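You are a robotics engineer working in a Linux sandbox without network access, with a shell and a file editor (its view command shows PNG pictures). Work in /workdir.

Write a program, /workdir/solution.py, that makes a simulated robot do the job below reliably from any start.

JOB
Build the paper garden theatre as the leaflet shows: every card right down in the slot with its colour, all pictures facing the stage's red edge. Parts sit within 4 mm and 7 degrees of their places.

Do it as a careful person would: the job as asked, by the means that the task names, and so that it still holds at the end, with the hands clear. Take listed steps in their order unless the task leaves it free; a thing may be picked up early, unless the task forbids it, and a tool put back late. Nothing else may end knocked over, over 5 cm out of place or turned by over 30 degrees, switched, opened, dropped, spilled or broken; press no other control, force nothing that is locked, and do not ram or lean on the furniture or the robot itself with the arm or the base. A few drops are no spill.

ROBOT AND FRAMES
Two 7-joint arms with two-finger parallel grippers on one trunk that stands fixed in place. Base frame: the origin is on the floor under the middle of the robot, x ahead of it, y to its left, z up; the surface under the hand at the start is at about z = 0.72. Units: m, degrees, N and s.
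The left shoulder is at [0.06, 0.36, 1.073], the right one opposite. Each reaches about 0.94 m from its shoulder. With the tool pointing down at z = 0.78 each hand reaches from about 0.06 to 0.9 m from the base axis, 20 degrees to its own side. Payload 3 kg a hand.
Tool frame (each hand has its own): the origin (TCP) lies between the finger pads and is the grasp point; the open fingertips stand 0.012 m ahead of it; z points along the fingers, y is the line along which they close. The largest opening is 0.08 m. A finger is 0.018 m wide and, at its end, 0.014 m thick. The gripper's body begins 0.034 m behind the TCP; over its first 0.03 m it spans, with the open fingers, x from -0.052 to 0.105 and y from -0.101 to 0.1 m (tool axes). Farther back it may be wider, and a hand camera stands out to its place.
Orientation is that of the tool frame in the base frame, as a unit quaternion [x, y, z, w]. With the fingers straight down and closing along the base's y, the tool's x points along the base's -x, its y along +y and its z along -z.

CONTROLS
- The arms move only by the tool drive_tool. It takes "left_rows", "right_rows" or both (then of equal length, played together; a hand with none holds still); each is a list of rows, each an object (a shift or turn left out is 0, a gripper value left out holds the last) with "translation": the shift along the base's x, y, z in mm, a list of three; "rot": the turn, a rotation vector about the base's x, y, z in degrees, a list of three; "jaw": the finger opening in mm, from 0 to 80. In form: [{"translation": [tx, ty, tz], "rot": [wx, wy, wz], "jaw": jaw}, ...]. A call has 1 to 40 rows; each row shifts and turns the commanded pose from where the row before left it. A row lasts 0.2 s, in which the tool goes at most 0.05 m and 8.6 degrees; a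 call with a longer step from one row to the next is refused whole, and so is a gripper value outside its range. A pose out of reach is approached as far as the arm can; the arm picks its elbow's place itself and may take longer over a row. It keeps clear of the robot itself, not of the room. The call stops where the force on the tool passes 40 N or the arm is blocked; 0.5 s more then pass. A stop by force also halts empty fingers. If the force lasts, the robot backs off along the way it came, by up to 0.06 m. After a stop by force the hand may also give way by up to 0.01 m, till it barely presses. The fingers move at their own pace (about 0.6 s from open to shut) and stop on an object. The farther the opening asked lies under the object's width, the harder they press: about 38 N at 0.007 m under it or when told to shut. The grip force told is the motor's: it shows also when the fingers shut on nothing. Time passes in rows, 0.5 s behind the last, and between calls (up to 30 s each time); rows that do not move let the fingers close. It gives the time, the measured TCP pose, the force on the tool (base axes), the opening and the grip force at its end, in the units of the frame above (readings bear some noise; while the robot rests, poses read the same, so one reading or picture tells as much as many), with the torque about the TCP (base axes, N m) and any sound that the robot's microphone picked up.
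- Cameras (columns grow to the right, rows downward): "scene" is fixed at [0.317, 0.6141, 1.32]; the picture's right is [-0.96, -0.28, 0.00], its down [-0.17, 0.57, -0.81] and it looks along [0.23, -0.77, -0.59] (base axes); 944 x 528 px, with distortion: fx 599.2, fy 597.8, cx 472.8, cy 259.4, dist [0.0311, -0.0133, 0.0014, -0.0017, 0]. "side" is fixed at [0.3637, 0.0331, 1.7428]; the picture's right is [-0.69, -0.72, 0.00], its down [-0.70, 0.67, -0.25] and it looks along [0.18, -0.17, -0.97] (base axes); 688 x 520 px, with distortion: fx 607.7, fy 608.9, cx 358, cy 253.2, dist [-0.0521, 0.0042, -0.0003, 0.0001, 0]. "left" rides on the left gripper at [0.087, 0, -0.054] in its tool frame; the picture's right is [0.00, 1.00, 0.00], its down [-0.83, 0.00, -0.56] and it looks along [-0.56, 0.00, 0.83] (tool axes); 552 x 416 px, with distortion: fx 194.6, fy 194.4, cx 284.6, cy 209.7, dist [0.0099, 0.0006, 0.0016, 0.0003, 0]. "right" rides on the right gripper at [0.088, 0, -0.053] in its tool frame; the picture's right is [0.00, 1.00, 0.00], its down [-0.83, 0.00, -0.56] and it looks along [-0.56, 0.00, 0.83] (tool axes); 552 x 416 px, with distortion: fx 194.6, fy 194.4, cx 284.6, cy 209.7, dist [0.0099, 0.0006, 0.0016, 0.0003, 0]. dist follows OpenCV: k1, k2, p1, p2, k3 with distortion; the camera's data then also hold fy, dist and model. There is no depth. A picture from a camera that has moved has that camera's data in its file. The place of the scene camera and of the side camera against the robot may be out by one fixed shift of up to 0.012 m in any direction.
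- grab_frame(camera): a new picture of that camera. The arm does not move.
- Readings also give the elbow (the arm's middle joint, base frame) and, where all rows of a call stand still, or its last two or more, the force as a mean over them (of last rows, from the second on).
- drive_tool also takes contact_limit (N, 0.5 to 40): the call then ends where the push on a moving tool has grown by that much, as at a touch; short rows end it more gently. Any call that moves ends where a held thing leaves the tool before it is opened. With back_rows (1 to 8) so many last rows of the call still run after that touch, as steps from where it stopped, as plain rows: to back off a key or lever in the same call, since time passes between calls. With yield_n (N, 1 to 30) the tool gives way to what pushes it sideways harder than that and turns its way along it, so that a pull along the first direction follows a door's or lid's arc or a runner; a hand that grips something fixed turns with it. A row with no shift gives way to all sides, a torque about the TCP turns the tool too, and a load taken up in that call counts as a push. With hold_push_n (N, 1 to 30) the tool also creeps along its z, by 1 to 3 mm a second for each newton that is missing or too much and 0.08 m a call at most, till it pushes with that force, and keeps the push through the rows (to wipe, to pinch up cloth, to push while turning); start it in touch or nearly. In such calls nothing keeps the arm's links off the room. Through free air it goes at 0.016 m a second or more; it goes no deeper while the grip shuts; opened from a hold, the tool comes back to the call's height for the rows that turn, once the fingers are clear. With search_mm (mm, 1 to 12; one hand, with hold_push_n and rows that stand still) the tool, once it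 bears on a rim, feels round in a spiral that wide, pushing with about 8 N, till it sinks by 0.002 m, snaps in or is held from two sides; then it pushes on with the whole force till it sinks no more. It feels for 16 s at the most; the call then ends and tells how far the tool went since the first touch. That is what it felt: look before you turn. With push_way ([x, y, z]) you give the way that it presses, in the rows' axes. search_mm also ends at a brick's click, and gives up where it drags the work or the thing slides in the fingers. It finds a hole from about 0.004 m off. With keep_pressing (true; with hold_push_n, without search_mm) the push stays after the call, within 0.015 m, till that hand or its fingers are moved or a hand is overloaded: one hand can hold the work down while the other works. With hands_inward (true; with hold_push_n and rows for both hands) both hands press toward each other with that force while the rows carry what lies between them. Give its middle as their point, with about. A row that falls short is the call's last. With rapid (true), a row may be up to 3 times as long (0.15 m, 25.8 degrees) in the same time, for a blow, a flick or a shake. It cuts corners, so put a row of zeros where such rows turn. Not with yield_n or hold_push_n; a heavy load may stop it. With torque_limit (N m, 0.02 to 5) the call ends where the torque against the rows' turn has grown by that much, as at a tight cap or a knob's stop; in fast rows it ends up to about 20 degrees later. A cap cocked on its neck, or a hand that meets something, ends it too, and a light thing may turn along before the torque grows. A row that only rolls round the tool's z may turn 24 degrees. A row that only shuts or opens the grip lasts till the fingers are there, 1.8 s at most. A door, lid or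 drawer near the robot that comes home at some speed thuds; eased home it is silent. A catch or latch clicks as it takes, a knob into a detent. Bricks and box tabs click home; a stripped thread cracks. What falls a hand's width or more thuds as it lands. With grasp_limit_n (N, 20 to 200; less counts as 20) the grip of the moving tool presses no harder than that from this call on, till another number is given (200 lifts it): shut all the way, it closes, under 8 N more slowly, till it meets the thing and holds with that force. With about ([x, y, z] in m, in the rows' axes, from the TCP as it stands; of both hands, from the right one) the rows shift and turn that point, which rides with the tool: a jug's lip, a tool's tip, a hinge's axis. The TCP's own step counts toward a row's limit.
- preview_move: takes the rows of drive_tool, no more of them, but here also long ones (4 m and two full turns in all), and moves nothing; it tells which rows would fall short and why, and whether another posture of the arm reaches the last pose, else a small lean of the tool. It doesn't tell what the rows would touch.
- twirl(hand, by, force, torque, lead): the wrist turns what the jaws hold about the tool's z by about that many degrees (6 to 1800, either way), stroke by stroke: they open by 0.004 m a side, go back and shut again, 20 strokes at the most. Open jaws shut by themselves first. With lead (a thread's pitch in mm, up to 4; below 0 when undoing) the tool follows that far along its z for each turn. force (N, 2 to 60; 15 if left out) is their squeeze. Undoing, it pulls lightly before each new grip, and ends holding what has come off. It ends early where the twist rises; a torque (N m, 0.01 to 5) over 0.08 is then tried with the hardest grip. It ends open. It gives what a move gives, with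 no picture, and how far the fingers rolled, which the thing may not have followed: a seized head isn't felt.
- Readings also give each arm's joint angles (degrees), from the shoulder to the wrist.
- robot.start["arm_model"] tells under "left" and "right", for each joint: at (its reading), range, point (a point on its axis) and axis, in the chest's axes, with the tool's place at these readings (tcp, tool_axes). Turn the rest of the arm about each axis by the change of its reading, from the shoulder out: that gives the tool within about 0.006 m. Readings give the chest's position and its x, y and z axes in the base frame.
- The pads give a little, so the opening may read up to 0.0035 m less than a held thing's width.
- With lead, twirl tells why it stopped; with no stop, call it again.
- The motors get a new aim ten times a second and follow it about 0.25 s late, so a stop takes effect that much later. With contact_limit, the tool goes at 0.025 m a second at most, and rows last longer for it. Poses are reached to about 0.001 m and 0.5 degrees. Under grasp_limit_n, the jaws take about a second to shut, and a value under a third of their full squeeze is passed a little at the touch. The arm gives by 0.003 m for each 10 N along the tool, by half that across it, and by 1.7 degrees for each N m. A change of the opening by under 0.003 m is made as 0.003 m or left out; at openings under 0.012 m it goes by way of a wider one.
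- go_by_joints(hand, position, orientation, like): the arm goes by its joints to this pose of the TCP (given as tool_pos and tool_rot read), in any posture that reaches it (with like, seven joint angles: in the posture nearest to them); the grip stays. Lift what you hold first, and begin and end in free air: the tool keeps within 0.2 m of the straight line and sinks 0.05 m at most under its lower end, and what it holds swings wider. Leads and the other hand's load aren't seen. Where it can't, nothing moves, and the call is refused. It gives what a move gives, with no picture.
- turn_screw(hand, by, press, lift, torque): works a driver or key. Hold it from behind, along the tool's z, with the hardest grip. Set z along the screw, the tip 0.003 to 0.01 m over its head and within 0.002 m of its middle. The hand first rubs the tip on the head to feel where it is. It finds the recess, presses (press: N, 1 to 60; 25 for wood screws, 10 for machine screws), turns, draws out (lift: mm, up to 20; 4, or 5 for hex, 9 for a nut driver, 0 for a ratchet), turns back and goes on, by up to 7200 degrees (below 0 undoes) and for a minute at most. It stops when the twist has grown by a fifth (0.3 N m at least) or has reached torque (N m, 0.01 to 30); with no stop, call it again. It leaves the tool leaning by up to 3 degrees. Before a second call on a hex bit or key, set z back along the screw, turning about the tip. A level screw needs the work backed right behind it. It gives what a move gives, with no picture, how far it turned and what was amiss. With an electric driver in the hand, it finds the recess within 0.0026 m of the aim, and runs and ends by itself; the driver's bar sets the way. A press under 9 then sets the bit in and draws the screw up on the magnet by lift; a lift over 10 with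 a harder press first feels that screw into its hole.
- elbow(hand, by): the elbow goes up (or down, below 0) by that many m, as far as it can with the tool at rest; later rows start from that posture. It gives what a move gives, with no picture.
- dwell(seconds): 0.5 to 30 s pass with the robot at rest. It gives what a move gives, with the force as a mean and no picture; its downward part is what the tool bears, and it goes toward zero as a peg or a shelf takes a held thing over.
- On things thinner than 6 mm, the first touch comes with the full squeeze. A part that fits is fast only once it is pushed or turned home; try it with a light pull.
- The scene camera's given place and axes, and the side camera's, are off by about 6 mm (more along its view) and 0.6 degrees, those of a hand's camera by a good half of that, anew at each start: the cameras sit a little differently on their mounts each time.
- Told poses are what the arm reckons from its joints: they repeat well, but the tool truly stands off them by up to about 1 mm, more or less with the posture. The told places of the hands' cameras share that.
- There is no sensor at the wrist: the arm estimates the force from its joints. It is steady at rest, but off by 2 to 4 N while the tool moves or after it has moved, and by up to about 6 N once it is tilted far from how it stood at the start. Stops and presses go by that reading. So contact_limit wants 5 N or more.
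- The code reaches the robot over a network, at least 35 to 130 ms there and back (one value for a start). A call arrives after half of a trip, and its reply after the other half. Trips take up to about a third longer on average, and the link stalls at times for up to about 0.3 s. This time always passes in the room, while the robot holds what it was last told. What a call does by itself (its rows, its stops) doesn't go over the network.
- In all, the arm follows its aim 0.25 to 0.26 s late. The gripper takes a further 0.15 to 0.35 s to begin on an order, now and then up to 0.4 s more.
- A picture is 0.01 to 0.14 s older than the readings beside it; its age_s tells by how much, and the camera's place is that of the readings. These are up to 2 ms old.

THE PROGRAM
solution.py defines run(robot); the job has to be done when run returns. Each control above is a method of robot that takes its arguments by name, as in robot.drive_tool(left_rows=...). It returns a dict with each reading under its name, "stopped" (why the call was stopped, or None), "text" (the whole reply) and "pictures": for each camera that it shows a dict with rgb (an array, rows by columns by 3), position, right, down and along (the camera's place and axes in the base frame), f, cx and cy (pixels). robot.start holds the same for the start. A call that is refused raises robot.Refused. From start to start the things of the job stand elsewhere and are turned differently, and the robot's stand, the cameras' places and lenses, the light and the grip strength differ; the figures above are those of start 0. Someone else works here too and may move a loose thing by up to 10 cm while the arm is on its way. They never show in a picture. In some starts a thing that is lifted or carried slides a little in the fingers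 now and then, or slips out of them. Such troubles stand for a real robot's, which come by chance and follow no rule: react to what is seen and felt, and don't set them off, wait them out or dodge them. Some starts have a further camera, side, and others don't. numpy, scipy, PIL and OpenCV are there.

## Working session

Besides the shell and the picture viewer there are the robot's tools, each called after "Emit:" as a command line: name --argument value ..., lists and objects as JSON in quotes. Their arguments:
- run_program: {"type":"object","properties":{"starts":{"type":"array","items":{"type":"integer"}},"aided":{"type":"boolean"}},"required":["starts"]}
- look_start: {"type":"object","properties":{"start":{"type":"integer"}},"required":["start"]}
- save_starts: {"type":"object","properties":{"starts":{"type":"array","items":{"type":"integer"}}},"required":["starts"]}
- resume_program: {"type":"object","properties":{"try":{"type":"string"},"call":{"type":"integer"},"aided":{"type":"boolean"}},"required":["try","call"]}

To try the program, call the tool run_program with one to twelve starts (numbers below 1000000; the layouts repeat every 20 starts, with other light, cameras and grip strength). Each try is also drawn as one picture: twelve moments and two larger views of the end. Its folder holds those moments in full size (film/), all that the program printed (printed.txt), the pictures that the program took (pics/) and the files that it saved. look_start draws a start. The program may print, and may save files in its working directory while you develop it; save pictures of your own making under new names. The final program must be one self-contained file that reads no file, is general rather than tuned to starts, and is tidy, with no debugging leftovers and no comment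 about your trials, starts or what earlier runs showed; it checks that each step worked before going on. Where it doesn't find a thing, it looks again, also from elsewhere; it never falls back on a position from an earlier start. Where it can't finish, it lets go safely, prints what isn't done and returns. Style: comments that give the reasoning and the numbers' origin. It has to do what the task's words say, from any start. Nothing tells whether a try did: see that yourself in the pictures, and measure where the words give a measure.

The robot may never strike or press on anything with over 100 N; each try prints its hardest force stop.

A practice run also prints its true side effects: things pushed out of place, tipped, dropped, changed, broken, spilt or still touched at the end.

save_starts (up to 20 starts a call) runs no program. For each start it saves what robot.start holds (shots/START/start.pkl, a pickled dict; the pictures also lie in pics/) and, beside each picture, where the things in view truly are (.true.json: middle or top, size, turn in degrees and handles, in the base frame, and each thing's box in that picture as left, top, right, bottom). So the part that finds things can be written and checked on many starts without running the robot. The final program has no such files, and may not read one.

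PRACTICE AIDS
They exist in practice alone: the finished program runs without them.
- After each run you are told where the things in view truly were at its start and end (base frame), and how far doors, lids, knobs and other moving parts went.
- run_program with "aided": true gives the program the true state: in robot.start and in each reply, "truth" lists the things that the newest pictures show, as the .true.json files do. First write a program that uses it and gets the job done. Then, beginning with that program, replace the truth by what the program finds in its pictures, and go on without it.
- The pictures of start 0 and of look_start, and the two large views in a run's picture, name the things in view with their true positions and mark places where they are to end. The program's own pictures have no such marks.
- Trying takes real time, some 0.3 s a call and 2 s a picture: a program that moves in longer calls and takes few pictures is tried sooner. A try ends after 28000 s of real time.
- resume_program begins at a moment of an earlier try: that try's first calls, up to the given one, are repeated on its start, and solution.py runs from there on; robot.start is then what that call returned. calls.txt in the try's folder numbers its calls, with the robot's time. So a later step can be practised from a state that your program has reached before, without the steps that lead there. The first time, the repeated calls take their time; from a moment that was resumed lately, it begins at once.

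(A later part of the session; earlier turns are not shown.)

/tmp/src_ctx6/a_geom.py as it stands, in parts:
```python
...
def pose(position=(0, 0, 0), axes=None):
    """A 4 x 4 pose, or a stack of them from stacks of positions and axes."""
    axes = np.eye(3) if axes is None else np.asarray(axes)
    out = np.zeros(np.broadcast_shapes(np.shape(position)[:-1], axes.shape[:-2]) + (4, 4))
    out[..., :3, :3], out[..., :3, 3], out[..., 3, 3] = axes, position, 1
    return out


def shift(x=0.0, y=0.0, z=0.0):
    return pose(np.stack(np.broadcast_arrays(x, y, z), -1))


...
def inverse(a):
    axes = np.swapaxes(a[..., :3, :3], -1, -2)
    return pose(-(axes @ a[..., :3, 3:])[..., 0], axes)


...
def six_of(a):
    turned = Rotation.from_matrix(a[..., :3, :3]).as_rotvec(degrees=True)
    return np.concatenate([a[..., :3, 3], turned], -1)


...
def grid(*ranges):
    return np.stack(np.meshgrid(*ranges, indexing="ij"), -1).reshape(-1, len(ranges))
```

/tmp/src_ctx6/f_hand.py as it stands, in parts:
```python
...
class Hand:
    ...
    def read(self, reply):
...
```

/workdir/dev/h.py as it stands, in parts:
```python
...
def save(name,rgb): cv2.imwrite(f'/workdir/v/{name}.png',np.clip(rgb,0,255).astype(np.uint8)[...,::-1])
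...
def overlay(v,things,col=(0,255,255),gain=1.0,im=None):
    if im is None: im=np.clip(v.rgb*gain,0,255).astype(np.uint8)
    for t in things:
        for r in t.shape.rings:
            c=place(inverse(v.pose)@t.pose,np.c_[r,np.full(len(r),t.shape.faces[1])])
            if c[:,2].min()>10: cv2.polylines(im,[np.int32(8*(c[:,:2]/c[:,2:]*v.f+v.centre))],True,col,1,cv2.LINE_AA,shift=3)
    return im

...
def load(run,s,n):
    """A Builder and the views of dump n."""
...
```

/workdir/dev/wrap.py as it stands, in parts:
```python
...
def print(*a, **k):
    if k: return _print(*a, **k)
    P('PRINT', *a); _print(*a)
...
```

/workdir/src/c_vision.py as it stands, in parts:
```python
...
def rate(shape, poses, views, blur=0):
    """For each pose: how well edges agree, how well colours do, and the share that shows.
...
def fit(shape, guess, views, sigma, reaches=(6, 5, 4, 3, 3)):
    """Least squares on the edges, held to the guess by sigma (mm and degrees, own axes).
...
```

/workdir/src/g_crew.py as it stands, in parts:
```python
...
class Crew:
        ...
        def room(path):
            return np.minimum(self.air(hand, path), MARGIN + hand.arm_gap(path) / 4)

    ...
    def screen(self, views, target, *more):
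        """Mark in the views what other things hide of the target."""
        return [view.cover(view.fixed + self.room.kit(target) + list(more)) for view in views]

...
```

Emit:
run_program --starts '[142,146,148,151,153,154]' --aided true

```text
start 142: the program ran to its end; ended at 1158 s after 721 calls; force stops 0; side effects: none; picture: runs/025_start142/film.png
truly, at the start (base frame, m): card rose middle [0.565, -0.36, 0.756], turned -90.0 degrees; card tulip middle [0.565, -0.428, 0.757], turned -90.0 degrees; card daisy middle [0.565, -0.496, 0.757], turned -90.0 degrees; card lupin middle [0.565, -0.564, 0.758], turned -90.0 degrees; card toadstool middle [0.64, -0.36, 0.75], turned -90.0 degrees; card bird middle [0.64, -0.428, 0.753], turned -90.0 degrees; card butterfly middle [0.64, -0.496, 0.756], turned -90.0 degrees; card watering can middle [0.64, -0.564, 0.747], turned -90.0 degrees; card clipped tree middle [0.715, -0.36, 0.758], turned -90.0 degrees; card gate middle [0.715, -0.428, 0.749], turned -90.0 degrees; card backdrop middle [0.792, -0.02, 0.782], turned -90.0 degrees; card arch middle [0.618, -0.02, 0.782], turned -90.0 degrees; card arch middle [0.734, -0.02, 0.782], turned -90.0 degrees; card arch middle [0.56, -0.02, 0.782], turned -90.0 degrees; card arch middle [0.676, -0.02, 0.782], turned -90.0 degrees; card comb middle [0.68, 0.095, 0.742], turned 0.0 degrees
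truly, at the end (base frame, m): card rose middle [0.666, -0.262, 0.76], turned -90.0 degrees; card tulip middle [0.696, -0.257, 0.761], turned -89.0 degrees; card daisy middle [0.695, -0.184, 0.761], turned -90.0 degrees; card lupin middle [0.726, -0.193, 0.762], turned -89.0 degrees; card toadstool middle [0.632, -0.176, 0.754], turned -89.0 degrees; card bird middle [0.756, -0.237, 0.757], turned -89.0 degrees; card butterfly middle [0.726, -0.246, 0.76], turned -89.0 degrees; card watering can middle [0.633, -0.271, 0.751], turned -90.0 degrees; card clipped tree middle [0.756, -0.203, 0.762], turned -90.0 degrees; card gate middle [0.666, -0.22, 0.753], turned -90.0 degrees; card backdrop middle [0.771, -0.22, 0.786], turned -89.0 degrees; card arch middle [0.741, -0.22, 0.786], turned -89.0 degrees; card arch middle [0.711, -0.22, 0.786], turned -89.0 degrees; card arch middle [0.681, -0.221, 0.786], turned -89.0 degrees; card arch middle [0.651, -0.221, 0.786], turned -89.0 degrees; card comb middle [0.712, -0.276, 0.839], turned 1.0 degrees
The theatre is built.

start 146: the program ran to its end; ended at 1484 s after 867 calls; force stops 0; side effects: none; picture: runs/025_start146/film.png
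truly, at the start (base frame, m): card rose middle [0.515, -0.31, 0.756], turned -90.0 degrees; card tulip middle [0.515, -0.378, 0.757], turned -90.0 degrees; card daisy middle [0.515, -0.446, 0.757], turned -90.0 degrees; card lupin middle [0.515, -0.514, 0.758], turned -90.0 degrees; card toadstool middle [0.59, -0.31, 0.75], turned -90.0 degrees; card bird middle [0.59, -0.378, 0.753], turned -90.0 degrees; card butterfly middle [0.59, -0.446, 0.756], turned -90.0 degrees; card watering can middle [0.59, -0.514, 0.747], turned -90.0 degrees; card clipped tree middle [0.665, -0.31, 0.758], turned -90.0 degrees; card gate middle [0.665, -0.378, 0.749], turned -90.0 degrees; card backdrop middle [0.742, 0.03, 0.782], turned -90.0 degrees; card arch middle [0.568, 0.03, 0.782], turned -90.0 degrees; card arch middle [0.684, 0.03, 0.782], turned -90.0 degrees; card arch middle [0.51, 0.03, 0.782], turned -90.0 degrees; card arch middle [0.626, 0.03, 0.782], turned -90.0 degrees; card comb middle [0.63, 0.145, 0.742], turned 0.0 degrees
truly, at the end (base frame, m): card rose middle [0.615, -0.211, 0.76], turned -90.0 degrees; card tulip middle [0.645, -0.207, 0.761], turned -90.0 degrees; card daisy middle [0.645, -0.134, 0.761], turned -90.0 degrees; card lupin middle [0.675, -0.143, 0.762], turned -89.0 degrees; card toadstool middle [0.582, -0.125, 0.754], turned -90.0 degrees; card bird middle [0.705, -0.187, 0.757], turned -89.0 degrees; card butterfly middle [0.675, -0.197, 0.76], turned -90.0 degrees; card watering can middle [0.583, -0.22, 0.751], turned -90.0 degrees; card clipped tree middle [0.705, -0.154, 0.762], turned -90.0 degrees; card gate middle [0.615, -0.171, 0.753], turned -90.0 degrees; card backdrop middle [0.72, -0.17, 0.786], turned -90.0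 degrees; card arch middle [0.69, -0.171, 0.786], turned -90.0 degrees; card arch middle [0.66, -0.171, 0.786], turned -90.0 degrees; card arch middle [0.63, -0.171, 0.786], turned -90.0 degrees; card arch middle [0.6, -0.171, 0.786], turned -90.0 degrees; card comb middle [0.66, -0.226, 0.839], turned 0.0 degrees
the bird doesn't go into its slot; looking again
the watering can slipped out of the right hand; looking again
the yellow arch slipped out of the right hand; looking again
The theatre is built.

start 148: the program ran to its end; ended at 1213 s after 712 calls; force stops 0; side effects: none; picture: runs/025_start148/film.png
truly, at the start (base frame, m): card rose middle [0.415, -0.31, 0.756], turned -90.0 degrees; card tulip middle [0.415, -0.378, 0.757], turned -90.0 degrees; card daisy middle [0.415, -0.446, 0.757], turned -90.0 degrees; card lupin middle [0.415, -0.514, 0.758], turned -90.0 degrees; card toadstool middle [0.49, -0.31, 0.75], turned -90.0 degrees; card bird middle [0.49, -0.378, 0.753], turned -90.0 degrees; card butterfly middle [0.49, -0.446, 0.756], turned -90.0 degrees; card watering can middle [0.49, -0.514, 0.747], turned -90.0 degrees; card clipped tree middle [0.565, -0.31, 0.758], turned -90.0 degrees; card gate middle [0.565, -0.378, 0.749], turned -90.0 degrees; card backdrop middle [0.642, 0.03, 0.782], turned -90.0 degrees; card arch middle [0.468, 0.03, 0.782], turned -90.0 degrees; card arch middle [0.584, 0.03, 0.782], turned -90.0 degrees; card arch middle [0.41, 0.03, 0.782], turned -90.0 degrees; card arch middle [0.526, 0.03, 0.782], turned -90.0 degrees; card comb middle [0.53, 0.145, 0.742], turned 0.0 degrees
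truly, at the end (base frame, m): card rose middle [0.515, -0.212, 0.76], turned -90.0 degrees; card tulip middle [0.546, -0.207, 0.761], turned -90.0 degrees; card daisy middle [0.546, -0.134, 0.761], turned -90.0 degrees; card lupin middle [0.576, -0.144, 0.762], turned -90.0 degrees; card toadstool middle [0.482, -0.126, 0.754], turned -90.0 degrees; card bird middle [0.606, -0.187, 0.757], turned -90.0 degrees; card butterfly middle [0.576, -0.196, 0.76], turned -90.0 degrees; card watering can middle [0.483, -0.221, 0.751], turned -90.0 degrees; card gate middle [0.516, -0.171, 0.753], turned -90.0 degrees; card backdrop middle [0.621, -0.17, 0.786], turned -90.0 degrees; card arch middle [0.591, -0.17, 0.786], turned -90.0 degrees; card arch middle [0.561, -0.17, 0.786], turned -90.0 degrees; card arch middle [0.531, -0.17, 0.786], turned -90.0 degrees; card arch middle [0.501, -0.17, 0.786], turned -90.0 degrees; card comb middle [0.561, -0.226, 0.839], turned 0.0 degrees; card comb middle [0.56, -0.114, 0.839], turned 0.0 degrees
the right comb is 1.2 mm and 7.8 degrees off; looking again
The theatre is built.

start 151: the program ran to its end; ended at 1204 s after 727 calls; force stops 0; side effects: none; picture: runs/025_start151/film.png
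truly, at the start (base frame, m): card rose middle [0.465, -0.16, 0.756], turned -90.0 degrees; card tulip middle [0.465, -0.228, 0.757], turned -90.0 degrees; card daisy middle [0.465, -0.296, 0.757], turned -90.0 degrees; card lupin middle [0.465, -0.364, 0.758], turned -90.0 degrees; card toadstool middle [0.54, -0.16, 0.75], turned -90.0 degrees; card bird middle [0.54, -0.228, 0.753], turned -90.0 degrees; card butterfly middle [0.54, -0.296, 0.756], turned -90.0 degrees; card watering can middle [0.54, -0.364, 0.747], turned -90.0 degrees; card clipped tree middle [0.615, -0.16, 0.758], turned -90.0 degrees; card gate middle [0.615, -0.228, 0.749], turned -90.0 degrees; card backdrop middle [0.692, 0.18, 0.782], turned -90.0 degrees; card arch middle [0.518, 0.18, 0.782], turned -90.0 degrees; card arch middle [0.634, 0.18, 0.782], turned -90.0 degrees; card arch middle [0.46, 0.18, 0.782], turned -90.0 degrees; card arch middle [0.576, 0.18, 0.782], turned -90.0 degrees; card comb middle [0.58, 0.295, 0.742], turned 0.0 degrees
truly, at the end (base frame, m): card rose middle [0.564, -0.062, 0.76], turned -90.0 degrees; card tulip middle [0.594, -0.057, 0.761], turned -90.0 degrees; card daisy middle [0.594, 0.016, 0.761], turned -90.0 degrees; card lupin middle [0.624, 0.007, 0.762], turned -90.0 degrees; card toadstool middle [0.53, 0.024, 0.754], turned -90.0 degrees; card bird middle [0.654, -0.037, 0.757], turned -90.0 degrees; card butterfly middle [0.624, -0.046, 0.76], turned -90.0 degrees; card watering can middle [0.531, -0.071, 0.751], turned -90.0 degrees; card clipped tree middle [0.654, -0.005, 0.762], turned -90.0 degrees; card gate middle [0.564, -0.021, 0.753], turned -90.0 degrees; card backdrop middle [0.669, -0.02, 0.786], turned -90.0 degrees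; card arch middle [0.639, -0.02, 0.786], turned -90.0 degrees; card arch middle [0.609, -0.02, 0.786], turned -90.0 degrees; card arch middle [0.579, -0.021, 0.786], turned -90.0 degrees; card arch middle [0.549, -0.021, 0.786], turned -90.0 degrees; card comb middle [0.609, -0.077, 0.839], turned 0.0 degrees
The theatre is built.

start 153: the program ran to its end; ended at 1356 s after 828 calls; force stops 0; side effects: none; picture: runs/025_start153/film.png
truly, at the start (base frame, m): card rose middle [0.615, -0.16, 0.756], turned -90.0 degrees; card tulip middle [0.615, -0.228, 0.757], turned -90.0 degrees; card daisy middle [0.615, -0.296, 0.757], turned -90.0 degrees; card lupin middle [0.615, -0.364, 0.758], turned -90.0 degrees; card toadstool middle [0.69, -0.16, 0.75], turned -90.0 degrees; card bird middle [0.69, -0.228, 0.753], turned -90.0 degrees; card butterfly middle [0.69, -0.296, 0.756], turned -90.0 degrees; card watering can middle [0.69, -0.364, 0.747], turned -90.0 degrees; card clipped tree middle [0.765, -0.16, 0.758], turned -90.0 degrees; card gate middle [0.765, -0.228, 0.749], turned -90.0 degrees; card backdrop middle [0.842, 0.18, 0.782], turned -90.0 degrees; card arch middle [0.668, 0.18, 0.782], turned -90.0 degrees; card arch middle [0.784, 0.18, 0.782], turned -90.0 degrees; card arch middle [0.61, 0.18, 0.782], turned -90.0 degrees; card arch middle [0.726, 0.18, 0.782], turned -90.0 degrees; card comb middle [0.73, 0.295, 0.742], turned 0.0 degrees
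truly, at the end (base frame, m): card rose middle [0.714, -0.062, 0.76], turned -90.0 degrees; card tulip middle [0.744, -0.057, 0.761], turned -90.0 degrees; card daisy middle [0.744, 0.016, 0.761], turned -90.0 degrees; card lupin middle [0.774, 0.006, 0.762], turned -90.0 degrees; card toadstool middle [0.681, 0.024, 0.754], turned -90.0 degrees; card bird middle [0.804, -0.038, 0.757], turned -90.0 degrees; card butterfly middle [0.774, -0.047, 0.76], turned -90.0 degrees; card watering can middle [0.681, -0.071, 0.751], turned -90.0 degrees; card clipped tree middle [0.804, -0.005, 0.762], turned -90.0 degrees; card gate middle [0.714, -0.021, 0.753], turned -90.0 degrees; card backdrop middle [0.819, -0.02, 0.786], turned -90.0 degrees; card arch middle [0.789, -0.02, 0.786], turned -90.0 degrees; card arch middle [0.759, -0.02, 0.786], turned -90.0 degrees; card arch middle [0.729, -0.02, 0.786], turned -90.0 degrees; card arch middle [0.699, -0.02, 0.786], turned -90.0 degrees; card comb middle [0.759, -0.076, 0.839], turned 0.0 degrees
the stage is not where it was; looking again
the sign doesn't go into its slot; looking again
The theatre is built.

start 154: the program ran to its end; ended at 1772 s after 1037 calls; force stops 0; side effects: none; picture: runs/025_start154/film.png
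truly, at the start (base frame, m): card rose middle [0.415, -0.16, 0.756], turned -90.0 degrees; card tulip middle [0.415, -0.228, 0.757], turned -90.0 degrees; card daisy middle [0.415, -0.296, 0.757], turned -90.0 degrees; card lupin middle [0.415, -0.364, 0.758], turned -90.0 degrees; card toadstool middle [0.49, -0.16, 0.75], turned -90.0 degrees; card bird middle [0.49, -0.228, 0.753], turned -90.0 degrees; card butterfly middle [0.49, -0.296, 0.756], turned -90.0 degrees; card watering can middle [0.49, -0.364, 0.747], turned -90.0 degrees; card clipped tree middle [0.565, -0.16, 0.758], turned -90.0 degrees; card gate middle [0.565, -0.228, 0.749], turned -90.0 degrees; card backdrop middle [0.642, 0.18, 0.782], turned -90.0 degrees; card arch middle [0.468, 0.18, 0.782], turned -90.0 degrees; card arch middle [0.584, 0.18, 0.782], turned -90.0 degrees; card arch middle [0.41, 0.18, 0.782], turned -90.0 degrees; card arch middle [0.526, 0.18, 0.782], turned -90.0 degrees; card comb middle [0.53, 0.295, 0.742], turned 0.0 degrees
truly, at the end (base frame, m): card rose middle [0.515, -0.062, 0.76], turned -90.0 degrees; card tulip middle [0.545, -0.057, 0.761], turned -90.0 degrees; card daisy middle [0.544, 0.015, 0.761], turned -90.0 degrees; card lupin middle [0.575, 0.007, 0.762], turned -90.0 degrees; card toadstool middle [0.481, 0.024, 0.754], turned -90.0 degrees; card bird middle [0.605, -0.037, 0.757], turned -90.0 degrees; card butterfly middle [0.575, -0.046, 0.76], turned -90.0 degrees; card watering can middle [0.482, -0.071, 0.751], turned -90.0 degrees; card clipped tree middle [0.605, -0.004, 0.762], turned -90.0 degrees; card gate middle [0.515, -0.021, 0.753], turned -90.0 degrees; card backdrop middle [0.62, -0.02, 0.786], turned -90.0 degrees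; card arch middle [0.59, -0.02, 0.786], turned -90.0 degrees; card arch middle [0.56, -0.02, 0.786], turned -90.0 degrees; card arch middle [0.53, -0.021, 0.786], turned -90.0 degrees; card arch middle [0.5, -0.021, 0.786], turned -90.0 degrees; card comb middle [0.56, -0.076, 0.839], turned 0.0 degrees
the lupin doesn't go into its slot; looking again
the daisy slipped out of the right hand; looking again
the gate doesn't go into its slot; looking again
The theatre is built.
```

```bash
cd /workdir && python3 dev/dig.py 25
```

```text
== 5_start142
  HOME left comb None : Rr3 m95:418 Rr3 m97:418 took s1 m99:112
  END 652 MB 220 cpu @721<The theatre is built.>
== 5_start146
  HOME bird None : Rr3 took s20 @166<bird doesn't go into its slot> t24 Rr3 s1
  HOME watering can None : Rr3 took @376STOP:slip @376<slip> t65 Rr3>l3 took t5 took s0
  HOME yellow arch None : Rr3 Rr3 took @630STOP:slip @630<slip> t28 Rr3 took s0
  HOME purple arch None : Rr3 took s1 @727UNWT t3
  HOME right comb None : Rr3 took s11 s10 s4 s1
  HOME left comb None : Rl3 m119:417 Rl3 m121:417 took s1 m123:112
  END 612 MB 304 cpu @867<The theatre is built.>
== 5_start148
  HOME right comb None : Rr3 Rr3 took s0 @635<right comb is 1.2 mm and 7.8 degrees off> Rr3
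  HOME left comb None : Rl3 m106:417 Rl3 m108:417 took s1 m110:113
  END 547 MB 220 cpu @712<The theatre is built.>
== 5_start151
  HOME toadstool None : Rr3 took s0 @391UNWT
  HOME gate None : Rr3 @435UNWT took s1
  HOME left comb None : Rl3 m96:416 Rl3 m98:416 took s1 m100:112
  END 580 MB 224 cpu @727<The theatre is built.>
== 5_start153
  HOME bird None : Rr3 @150UNWT took s0
  HOME right comb None : Rl3 Rl3 took noreg @646<stage is not where it was> @661UNWT noreg t32 Rl3 s9 s8 s8 s8 s8 s8 s7 s1
  HOME left comb None : Rl3 m99:417 m100:417 took s-0 m102:112
  HOME sign None : Rr3 took s6 @781<sign doesn't go into its slot> Rr3 s0
  END 574 MB 233 cpu @828<The theatre is built.>
== 5_start154
  HOME lupin None : Rr3 took s9 @251<lupin doesn't go into its slot> t49 Rr3 s1
  CLEAR daisy rose : Rr3 took @341STOP:slip @341<slip> t102 m50N:46 m51N:120 Rr62>l3>r3
  HOME daisy None : Rr62>l3>r3 @475UNWT t102 took t70 took t39 took @548UNWT s1
  HOME gate None : Rr3 Rr3 took s10 @717<gate doesn't go into its slot> t45 Rr3 s0
  HOME yellow arch None : Rl3 took s1 @860UNWT t3
  HOME purple arch None : Rl3 Rl3 took s0 @903UNWT
  HOME left comb None : Rl3 m136:416 m137:416 took s0 m139:111
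  END 596 MB 322 cpu @1037<The theatre is built.>
```

View /workdir/runs/025_start154/film.png

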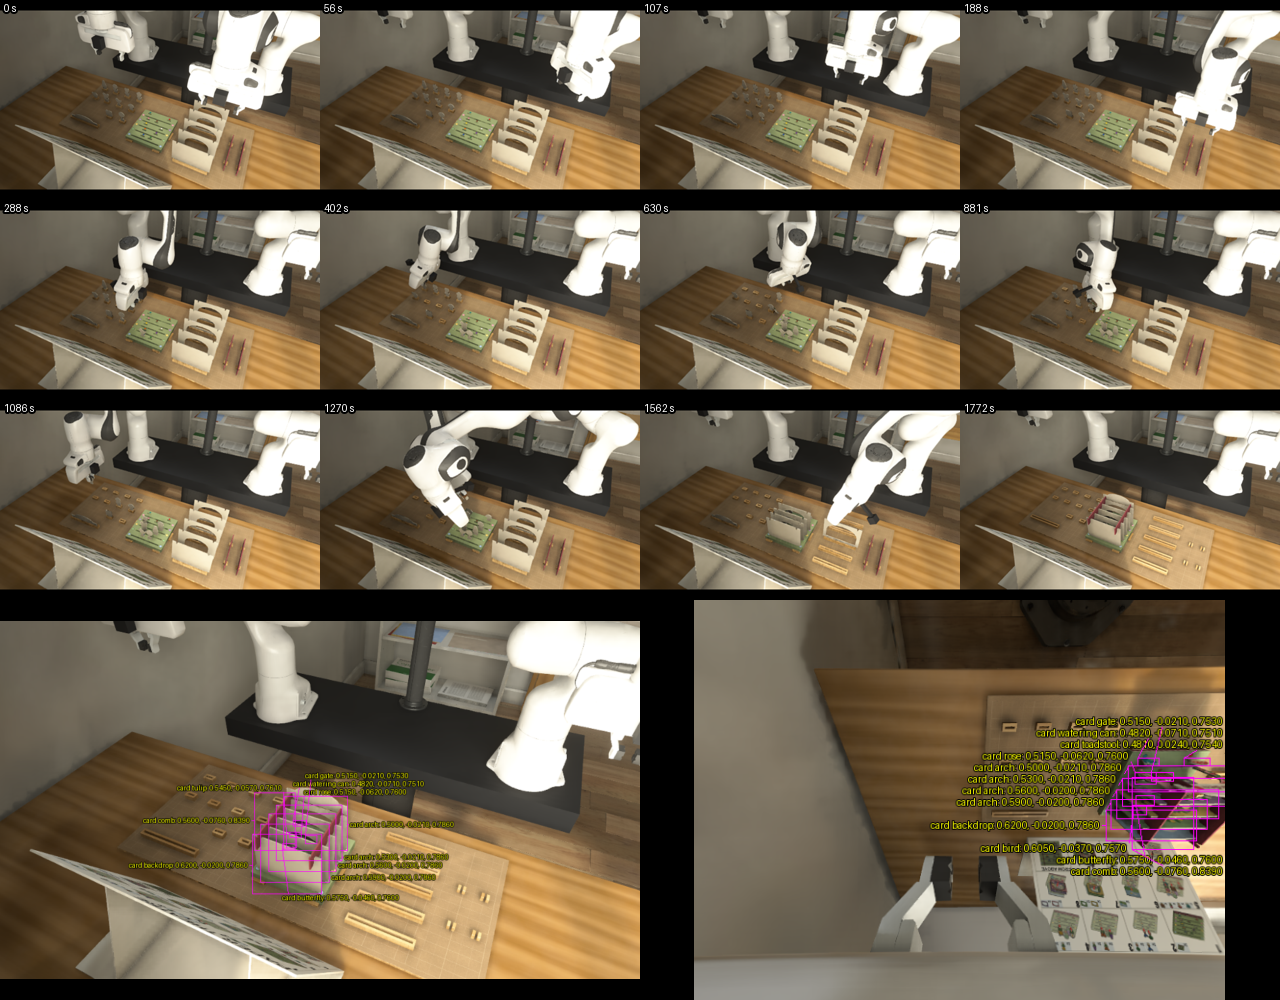

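```bash
cd /workdir && awk -F'[][ ]' '$2>=625 && $2<=830' runs/025_start153/log.txt | cut -c1-260; echo; awk -F'[][ ]' '$2>=600 && $2<=660' runs/025_start148/log.txt | cut -c1-260
```

```text
[629 1013s 1413r]   measure 88 right comb [-0.6 -2.3 -2.4  0.  -0.2  0. ] e0.73 c0.74 v0.92 [1.01, 1.06] err [-0.1  1.1  0.1] true yaw 0.0 tilt 0 z [0.726, 0.758]
[629 1013s 1415r] route right comb left(13,25) z[ 0.3 -0.9  0. ] w3 t-0 T0 89 blockers [] 1cpu
[636 1027s 1423r]   measure 90 right comb [ 0.1  0.3  0.5  0.  -0.  -0. ] e0.71 c0.74 v0.92 [0.99, 1.04, 0.34] err [-0.   0.5  0.4] true yaw 0.0 tilt 0 z [0.726, 0.758]
[643 1040s 1434r]   lift [ 0.4 -0.1  1.4] [ 1.3 -0.1  1.1]
[643 1040s 1434r]   took right comb jaw 3.0 [-0.5  0.   0.8  0.   0.1  0. ] [-23.9, 50.6, 28.3, 102.0, -62.4, 21.0, -131.4] err [ 0.2 -0.   0.2] true yaw 0.0 tilt 0 z [0.752, 0.784]
[646 1046s 1441r]   register 91 False [759.18, -20.92, 744.28, 0.15, 0.21, -0.06] [0.0, 0.0, 0.0, 0.0, 0.0, 0.0] e0.28
[646 1046s 1441r] PRINT the stage is not where it was; looking again
[654 1063s 1460r]   elbow right [  27.  -140.9 1313.1] [ 118.9 -236.9 1370.1] [95.8, 14.0, -59.7, 137.9, -77.8, 12.9, 113.9]
[661 1071s 1469r] UNWIND right True [ 36.5  14.9  -7.2 129.8  54.   35.3 -30.4]
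[664 1073s 1472r]   TRAVEL the right hand doesn't get there [ 809.4 -244.9 1007.5 -104.   104.6   38. ] [490.  -28.5 916.3   0.  140.    0. ] [526.2 -58.  895.9 -22.4 171.9  44.4] [36.5, 14.9, -7.2, 129.8, 54.0, 35.3, -30.3] [-0.9  0.4  1.6] clock: 1073.4 left
[667 1077s 1480r]   register 93 False [759.18, -20.92, 744.28, 0.15, 0.21, -0.06] [0.0, 0.0, 0.0, 0.0, 0.0, 0.0] e0.39
[670 1084s 1487r]   elbow right [  15.  -207.9 1359.1] [  -3.9 -251.9 1373.9] [137.3, 34.9, -153.8, 149.1, 16.5, 64.1, -28.2]
[673 1090s 1494r]   elbow left [ 288.9  423.9 1296.9] [ 238.   301.9 1339.9] [10.9, 20.8, 16.4, 122.5, 29.7, 20.4, -155.8]
[680 1101s 1508r]   elbow right [ 315.  -474.9 1241.9] [ 301.8 -405.9 1287.2] [156.1, -37.4, -137.2, 106.5, 38.7, 55.6, 37.0]
[684 1108s 1519r]   measure 94 right comb [-0.  -0.4 -1.2  3.9  0.2 -0.1] e0.73 c0.67 v0.95 [1.07, 0.72] err [ 0.4 -0.7 -0.1] true yaw 17.0 tilt 32 z [0.853, 0.929]
[687 1115s 1527r]   elbow right [ -52.  -469.1 1360. ] [ -38.  -361.8 1383.9] [-5.3, -31.9, -8.1, 149.7, -4.8, 61.8, -9.9]
[687 1115s 1527r] route right comb left(13,25) z[ 0.3 -0.9  0. ] w3 t0 T0 95 blockers [] 0cpu
[691 1119s 1533r]   register 96 True [758.65, -20.81, 744.52, 0.15, 0.21, 0.03] [-0.5, 0.1, 0.2, 0.0, -0.0, 0.1] e0.30
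[696 1128s 1546r] STOP left stopped in row 8 (left hand): the force on the tool changed by as much as was asked; the comman None [772.5 -77.4 858.4] [0.1, 0.0, 0.8] 0.003
[696 1128s 1546r]   sink 9.0 [ 0.8 -0.3] [0.1, 0.0, 0.8] err [-0.1 -0.4  0. ] true yaw 0.0 tilt 0 z [0.834, 0.866]
[698 1130s 1552r] STOP left stopped in row 3 (left hand): the force on the tool changed by as much as was asked; the comman None [774.2 -76.6 858.2] [0.4, 0.5, 1.2] 0.003
[698 1130s 1552r]   sink 8.8 [-0.   0.5] [0.4, 0.5, 1.2] err [-0.3  0.4 -0.2] true yaw 0.0 tilt 0 z [0.833, 0.866]
[700 1132s 1558r]   sink 8.4 [ 0.2 -0. ] [1.2, 1.7, 10.4] err [-0.1  0.   0.4] true yaw 0.0 tilt 1 z [0.833, 0.866]
[702 1135s 1567r] STOP left stopped in row 3 (left hand): the force on the tool changed by as much as was asked; the comman None [777.  -77.4 858.2] [1.2, 0.3, 2.6] 0.003
[702 1135s 1567r]   sink 8.8 [ 1.3 -0.3] [1.2, 0.3, 2.6] err [ 0.4 -0.4 -0.2] true yaw 0.0 tilt 0 z [0.834, 0.866]
[704 1139s 1576r]   sink 8.3 [-0.3 -0.8] [1.1, 1.7, 10.0] err [-0.1  0.1  0.3] true yaw 0.0 tilt 1 z [0.833, 0.866]
[706 1142s 1585r]   sink 8.7 [ 0.6 -0.5] [0.5, -0.2, 16.5] err [ 0.3 -0.5  0.6] true yaw 0.0 tilt 1 z [0.832, 0.867]
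[708 1145s 1595r]   sink 7.7 [-0.2 -0.6] [-1.0, -0.6, 22.6] err [-0.5 -0.7 -0.4] true yaw 0.0 tilt 1 z [0.831, 0.866]
[714 1154s 1612r]   sink 1.0 [-0.3  0.8] [1.1, 0.6, 1.1] err [-0.1 -0.6 -0.1] true yaw 0.0 tilt 1 z [0.824, 0.86]
[721 1163s 1619r]   measure 97 right comb [-0.7 -0.6 -0.  -0.   0.   0. ] e0.72 c0.64 v0.88 [0.95, 0.99] err [-0.5 -0.   1.4] true yaw 0.0 tilt 0 z [0.823, 0.855]
[721 1163s 1619r] HOME right comb None
[721 1163s 1620r] route left comb left(13,25) z[ 0.2 -1.   0. ] w3 t-0 T0 98 blockers [] 1cpu
[730 1181s 1629r]   measure 99 left comb [ 1.  -1.  -1.2  0.   0.   0. ] e0.77 c0.74 v0.92 [1.07, 1.08] err [-28.8 417.  -96.2] true yaw 0.0 tilt 0 z [0.823, 0.855]
[733 1186s 1633r]   measure 100 left comb [ 0. -0.  0. -0. -0.  0.] e0.77 c0.74 v0.92 [1.07, 1.08, 0.32] err [-28.7 417.  -96.2] true yaw 0.0 tilt 0 z [0.823, 0.855]
[740 1200s 1643r]   lift [ 1.  -0.4  2.6] [0.8 0.4 1.4]
[740 1200s 1643r]   took left comb jaw 3.0 [-0.2  0.   0.2 -0.   0.4  0. ] [24.4, 48.5, -23.6, 99.5, 34.3, 29.2, -19.7] err [-27.9 416.9 -70.4] true yaw 0.0 tilt 0 z [0.823, 0.855]
[743 1205s 1650r]   register 101 True [759.77, -20.43, 744.11, 0.15, 0.21, -0.06] [1.1, 0.4, -0.4, 0.0, -0.0, -0.1] e0.58
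[748 1214s 1663r]   sink -0.4 [0.1 0.4] [2.4, -0.3, 1.6] err [  0.4 111.6   1.5] true yaw 0.0 tilt 0 z [0.823, 0.855]
[756 1227s 1673r]   measure 102 left comb [-0.6 -0.8 -0.4  0.  -0.  -0. ] e0.69 c0.62 v0.84 [0.96, 0.92] err [  0.7 111.7   1.1] true yaw 0.0 tilt 0 z [0.823, 0.855]
[756 1227s 1673r] HOME left comb None
[756 1227s 1673r] route sign right(0,28) z[ 0. -1.  0.] w3 t-0 T0 103 blockers [] 1cpu
[758 1234s 1676r]   elbow left [ -45.1  558.9 1309.9] [ -36.1  361.1 1385. ] [-5.8, -31.6, -7.5, 149.3, -4.5, 62.2, -10.1]
[763 1241s 1681r]   measure 104 sign [-1.2  0.3 -0.4  0.   0.8 -0. ] e0.58 c0.39 v0.59 [0.81, 0.6] 
[765 1244s 1684r]   measure 105 sign [-0.   0.2  0.2 -0.   0.  -0. ] e0.60 c0.38 v0.59 [0.81, 0.6, 0.3] 
[772 1258s 1694r]   lift [-1.3  0.1  3. ] [-0.5 -0.4  0.1]
[772 1258s 1694r]   took sign jaw 3.0 [-0.3  0.  -0.1  0.  -0.3  0. ] [-1.2, 65.8, 8.4, 57.8, -8.9, 56.8, -82.7] 
[775 1264s 1703r]   register 106 True [758.7, -21.42, 744.31, 0.15, 0.21, -0.16] [-1.1, -1.0, 0.2, 0.0, 0.0, -0.1] e0.62
[780 1272s 1714r] STOP right stopped in row 6 (right hand): the force on the tool changed by as much as was asked; the comma None [690.4 -20.5 875.4] [-0.6, 1.2, 1.8] 0.003
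[780 1272s 1714r]   sink 6.2 [0.2 0.8] [-0.6, 1.2, 1.8] 
[781 1273s 1717r] PRINT the sign doesn't go into its slot; looking again
[789 1290s 1740r]   elbow left [   1.   116.9 1283.2] [ 109.7  209.  1358.1] [96.9, 18.3, -55.3, 132.9, -60.8, 15.0, 103.7]
[791 1292s 1744r]   register 107 True [758.04, -20.7, 743.16, 0.15, 0.21, -0.28] [-0.7, 0.7, -1.2, 0.0, -0.0, -0.1] e0.43
[793 1299s 1753r]   elbow left [ -33.9  607.8 1262.9] [ -43.9  397.8 1380. ] [6.2, -33.3, -18.8, 149.3, -11.4, 62.9, -4.6]
[804 1317s 1778r]   measure 108 sign [ 0.6 -0.3 -1.3  1.1 -0.5 -0. ] e0.71 c0.62 v0.92 [0.96, 0.9] 
[807 1324s 1790r] route sign right(-2,29) z[-0. -1.  0.] w3 t0 T0 109 blockers [] 0cpu
[813 1332s 1801r]   register 110 True [758.88, -21.01, 743.85, 0.15, 0.21, -0.17] [0.8, -0.3, 0.7, 0.0, 0.0, 0.1] e0.59
[818 1340s 1813r]   sink 0.3 [0.3 0.3] [-0.5, 0.4, 0.1] 
[826 1351s 1821r]   measure 111 sign [-0.8 -0.7  0.4 -0.   0.   0. ] e0.76 c0.40 v0.97 [0.88, 0.95] 
[826 1351s 1821r] HOME sign None
[828 1356s 1823r] PRINT The theatre is built.
[828 1356s 1823r] END 574 MB 233 cpu

[602 1013s 1298r]   measure 95 pink arch [-0.7 -1.6  4.  -4.5 -0.   0. ] e0.66 c0.34 v0.85 [0.84, 0.67] err [-0.3  0.3 -0.8] true yaw -90.0 tilt 2 z [0.73, 0.843]
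[602 1013s 1298r] HOME pink arch None
[602 1013s 1301r] route right comb right(-13,25) z[-0.2 -1.   0. ] w3 t-0 T0 96 blockers [] 3cpu
[608 1025s 1309r]   measure 97 right comb [ 0.5 -2.1 -1.7  0.  -0.3 -0. ] e0.74 c0.77 v0.92 [1.04, 1.06] err [1.  1.1 0.1] true yaw 0.0 tilt 0 z [0.726, 0.758]
[608 1025s 1311r] route right comb right(-13,25) z[-0.2 -1.   0. ] w3 t-0 T0 98 blockers [] 2cpu
[612 1034s 1316r]   measure 99 right comb [ 0.1  0.4  0.5 -0.  -0.  -0. ] e0.74 c0.74 v0.92 [1.02, 1.04, 0.4] err [1.1 0.5 0.5] true yaw 0.0 tilt 0 z [0.726, 0.758]
[619 1048s 1327r]   lift [-0.2  2.1  0.9] [-0.5  0.3  0.3]
[619 1048s 1327r]   took right comb jaw 3.0 [-0.3  0.  -0.2  0.  -0.   0. ] [58.6, 51.4, -15.2, 85.6, 24.1, 53.4, 32.0] err [ 1.2 -0.3  0.8] true yaw 0.0 tilt 0 z [0.751, 0.783]
[622 1054s 1335r]   register 100 True [561.42, -170.88, 744.24, 0.08, -0.09, 0.15] [0.1, -0.9, -0.2, -0.0, -0.0, -0.1] e0.51
[627 1062s 1346r]   sink 0.6 [-0.2  0.1] [0.6, 1.2, 1.1] err [0.4 0.1 0.4] true yaw 0.0 tilt 0 z [0.825, 0.857]
[635 1073s 1354r]   measure 101 right comb [ 0.2 -0.6 -1.2  7.8 -0.  -0. ] e0.77 c0.75 v0.87 [1.1, 1.04] err [ 0.7 -2.   1.1] true yaw 0.0 tilt 0 z [0.823, 0.855]
[635 1073s 1354r] PRINT the right comb is 1.2 mm and 7.8 degrees off; looking again
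[639 1078s 1360r]   register 102 True [562.14, -170.22, 744.21, 0.08, -0.08, 0.2] [0.7, 0.7, -0.0, 0.0, 0.0, 0.1] e0.58
[639 1078s 1362r] route right comb right(-45,16) z[ 0. -1.  0.] w3 t-0 T0 103 blockers [] 2cpu
[644 1090s 1368r]   measure 104 right comb [-0.9 -0.6  2.3 -7.8 -0.   0. ] e0.70 c0.69 v0.86 [0.98, 0.97] err [ 0.6 -1.4  0.2] true yaw 0.0 tilt 0 z [0.823, 0.855]
[644 1090s 1368r] HOME right comb None
[644 1090s 1370r] route left comb left(-13,25) z[-0.2 -1.   0. ] w3 t-0 T0 105 blockers [] 2cpu
[650 1104s 1377r]   elbow left [ 287.   427.1 1298.1] [ 270.8  361.  1322.9] [-10.7, 26.6, 27.5, 126.1, -22.9, 32.1, 34.2]
[652 1106s 1379r]   measure 106 left comb [ 8.6 -1.1 -1.6 -0.  -0.1 -0. ] e0.78 c0.69 v0.91 [1.05, 1.05] err [-30.7 416.8 -97.2] true yaw 0.0 tilt 0 z [0.823, 0.855]
[652 1106s 1381r] route left comb left(-13,25) z[-0.2 -1.   0. ] w3 t-0 T0 107 blockers [] 2cpu
[654 1110s 1383r]   measure 108 left comb [-0. -0.  0.  0. -0. -0.] e0.79 c0.69 v0.91 [1.05, 1.05, 0.32] err [-30.7 416.8 -97.2] true yaw 0.0 tilt 0 z [0.823, 0.855]
```

```bash
cd /workdir && cat > dev/t27.py <<'EOF'
import re,glob,collections
import numpy as np
R=collections.defaultdict(list)
for d in sorted(glob.glob('runs/02[3-9]_*')+glob.glob('runs/019_*')):
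    cur=None
    for l in open(d+'/log.txt'):
        m=re.search(r'\] route (\w+ ?\w*?) (left|right)\(',l)
        if m: cur=m[1]
        m=re.search(r'register (\d+) (True|False).* e([-\d.]+)',l)
        if m:
            R[cur].append(float(m[3]))
            if m[2]=='False' or float(m[3])<0.36: print(d,cur,l.strip()[:200])
for k,v in R.items(): print(k,len(v),np.percentile(v,[0,10,50]).round(2))
EOF
python3 dev/t27.py
```

```text
runs/023_start108 toadstool [386 675s 1006r]   register 56 False [560.23, -170.08, 744.45, 0.03, -0.04, 0.16] [0.0, 0.0, 0.0, 0.0, 0.0, 0.0] e0.11
runs/023_start108 toadstool [442 775s 1141r]   register 64 False [561.04, -169.2, 744.09, 0.04, -0.04, 0.1] [0.0, 0.0, 0.0, 0.0, 0.0, 0.0] e0.13
runs/023_start108 toadstool [488 840s 1260r]   register 71 False [560.58, -170.4, 743.0, 0.04, -0.05, -0.01] [0.0, 0.0, 0.0, 0.0, 0.0, 0.0] e0.11
runs/023_start108 toadstool [576 980s 1447r]   register 82 False [560.25, -169.09, 744.9, 0.04, -0.04, 0.14] [0.0, 0.0, 0.0, 0.0, 0.0, 0.0] e0.00
runs/023_start113 right comb [645 1049s 1431r]   register 93 True [759.68, -20.84, 742.92, -0.0, 0.05, 0.31] [0.5, -0.4, -0.2, -0.0, 0.0, -0.1] e0.30
runs/024_start129 sign [1194 2104s 2454r]   register 184 True [658.98, -221.2, 744.3, 0.23, 0.08, -0.72] [1.1, -0.6, 0.1, -0.0, 0.0, -0.3] e0.31
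runs/024_start129 sign [1207 2126s 2490r]   register 185 False [658.98, -221.2, 744.3, 0.23, 0.08, -0.72] [0.0, 0.0, 0.0, 0.0, 0.0, 0.0] e0.32
runs/025_start153 right comb [646 1046s 1441r]   register 91 False [759.18, -20.92, 744.28, 0.15, 0.21, -0.06] [0.0, 0.0, 0.0, 0.0, 0.0, 0.0] e0.28
runs/025_start153 right comb [667 1077s 1480r]   register 93 False [759.18, -20.92, 744.28, 0.15, 0.21, -0.06] [0.0, 0.0, 0.0, 0.0, 0.0, 0.0] e0.39
runs/025_start153 right comb [691 1119s 1533r]   register 96 True [758.65, -20.81, 744.52, 0.15, 0.21, 0.03] [-0.5, 0.1, 0.2, 0.0, -0.0, 0.1] e0.30
bird 25 [0.58 0.77 0.8 ]
tree 24 [0.69 0.78 0.82]
butterfly 27 [0.76 0.77 0.78]
lupin 31 [0.47 0.77 0.82]
tulip 35 [0.73 0.74 0.76]
daisy 31 [0.7  0.74 0.79]
watering can 21 [0.54 0.74 0.75]
toadstool 36 [0.   0.42 0.75]
rose 24 [0.51 0.72 0.74]
gate 29 [0.46 0.74 0.79]
backdrop 29 [0.58 0.69 0.71]
green arch 34 [0.46 0.57 0.66]
yellow arch 22 [0.53 0.6  0.66]
purple arch 20 [0.58 0.59 0.65]
pink arch 17 [0.58 0.6  0.63]
right comb 23 [0.28 0.32 0.53]
left comb 22 [0.39 0.51 0.54]
sign 28 [0.31 0.42 0.54]
```

```bash
cd /workdir && cat > dev/t28.py <<'EOF'
exec(open('dev/h.py').read())
ims=[]
for run,s,n in [(25,153,91),(25,153,93),(24,129,185),(23,108,56)]:
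    B,views,part,D=load(run,s,n); st=B.room.stage
    B.screen(views,st)
    print(run,s,n,len(views),rate(st.shape,st.pose[None],views))
    for reaches in ((10,8,6,5,4,3,3),(6,5,4,3,3),(4,3,3)):
        w=fit(st.shape,st.pose,views,(3,3,.5,.02,.02,1),reaches)[0]
        print('   ',reaches,six_of(inverse(st.pose)@w),rate(st.shape,w[None],views)[0])
    x,y=grid(*[np.arange(-120,121,4)]*2).T
    e=rate(st.shape,st.pose@shift(x,y),views)[0]; far=np.hypot(x,y)>10
    print('   chance',np.percentile(e[far],[50,90,99,100]))
    ims.append(cv2.resize(overlay(views[0],[st],gain=1.2),None,fx=.6,fy=.6,interpolation=cv2.INTER_AREA))
save('a',np.vstack([np.hstack(ims[:2]),np.hstack(ims[2:])]))
EOF
python3 dev/t28.py
```

```text
25 153 91 1 (array([0.28], dtype=float32), array([0.37], dtype=float32), array([0.28], dtype=float32))
    (10, 8, 6, 5, 4, 3, 3) [-0.6   0.53  0.11 -0.   -0.    0.02] [0.3]
    (6, 5, 4, 3, 3) [-0.6   0.51  0.11 -0.   -0.    0.02] [0.3]
    (4, 3, 3) [-0.55  0.52  0.08 -0.   -0.   -0.01] [0.3]
   chance [-0.01  0.04  0.11  0.18]
25 153 93 2 (array([0.39], dtype=float32), array([0.21], dtype=float32), array([0.59], dtype=float32))
    (10, 8, 6, 5, 4, 3, 3) [-3.88  4.1  -2.59 -0.   -0.    1.23] [0.27]
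    (6, 5, 4, 3, 3) [-0.84  1.75 -0.55 -0.01 -0.01  0.25] [0.41]
    (4, 3, 3) [-0.75  1.77 -0.6  -0.01 -0.01  0.2 ] [0.41]
   chance [0.05 0.17 0.24 0.3 ]
24 129 185 2 (array([0.32], dtype=float32), array([0.17], dtype=float32), array([0.55], dtype=float32))
    (10, 8, 6, 5, 4, 3, 3) [-2.14 -2.18 -1.61  0.   -0.   -1.68] [0.26]
    (6, 5, 4, 3, 3) [ 1.01 -0.4  -1.59 -0.   -0.    0.51] [0.39]
    (4, 3, 3) [ 1.01 -0.4  -1.52 -0.   -0.    0.51] [0.39]
   chance [0.05 0.11 0.2  0.24]
23 108 56 1 (array([0.11], dtype=float32), array([0.03], dtype=float32), array([0.14], dtype=float32))
    (10, 8, 6, 5, 4, 3, 3) [-0.22 -2.2  -0.15  0.    0.    0.04] [0.11]
    (6, 5, 4, 3, 3) [-0.21 -2.19 -0.15  0.    0.    0.04] [0.11]
    (4, 3, 3) [-0.19 -2.11 -0.14  0.    0.    0.02] [0.11]
   chance [0.   0.05 0.1  0.13]
```

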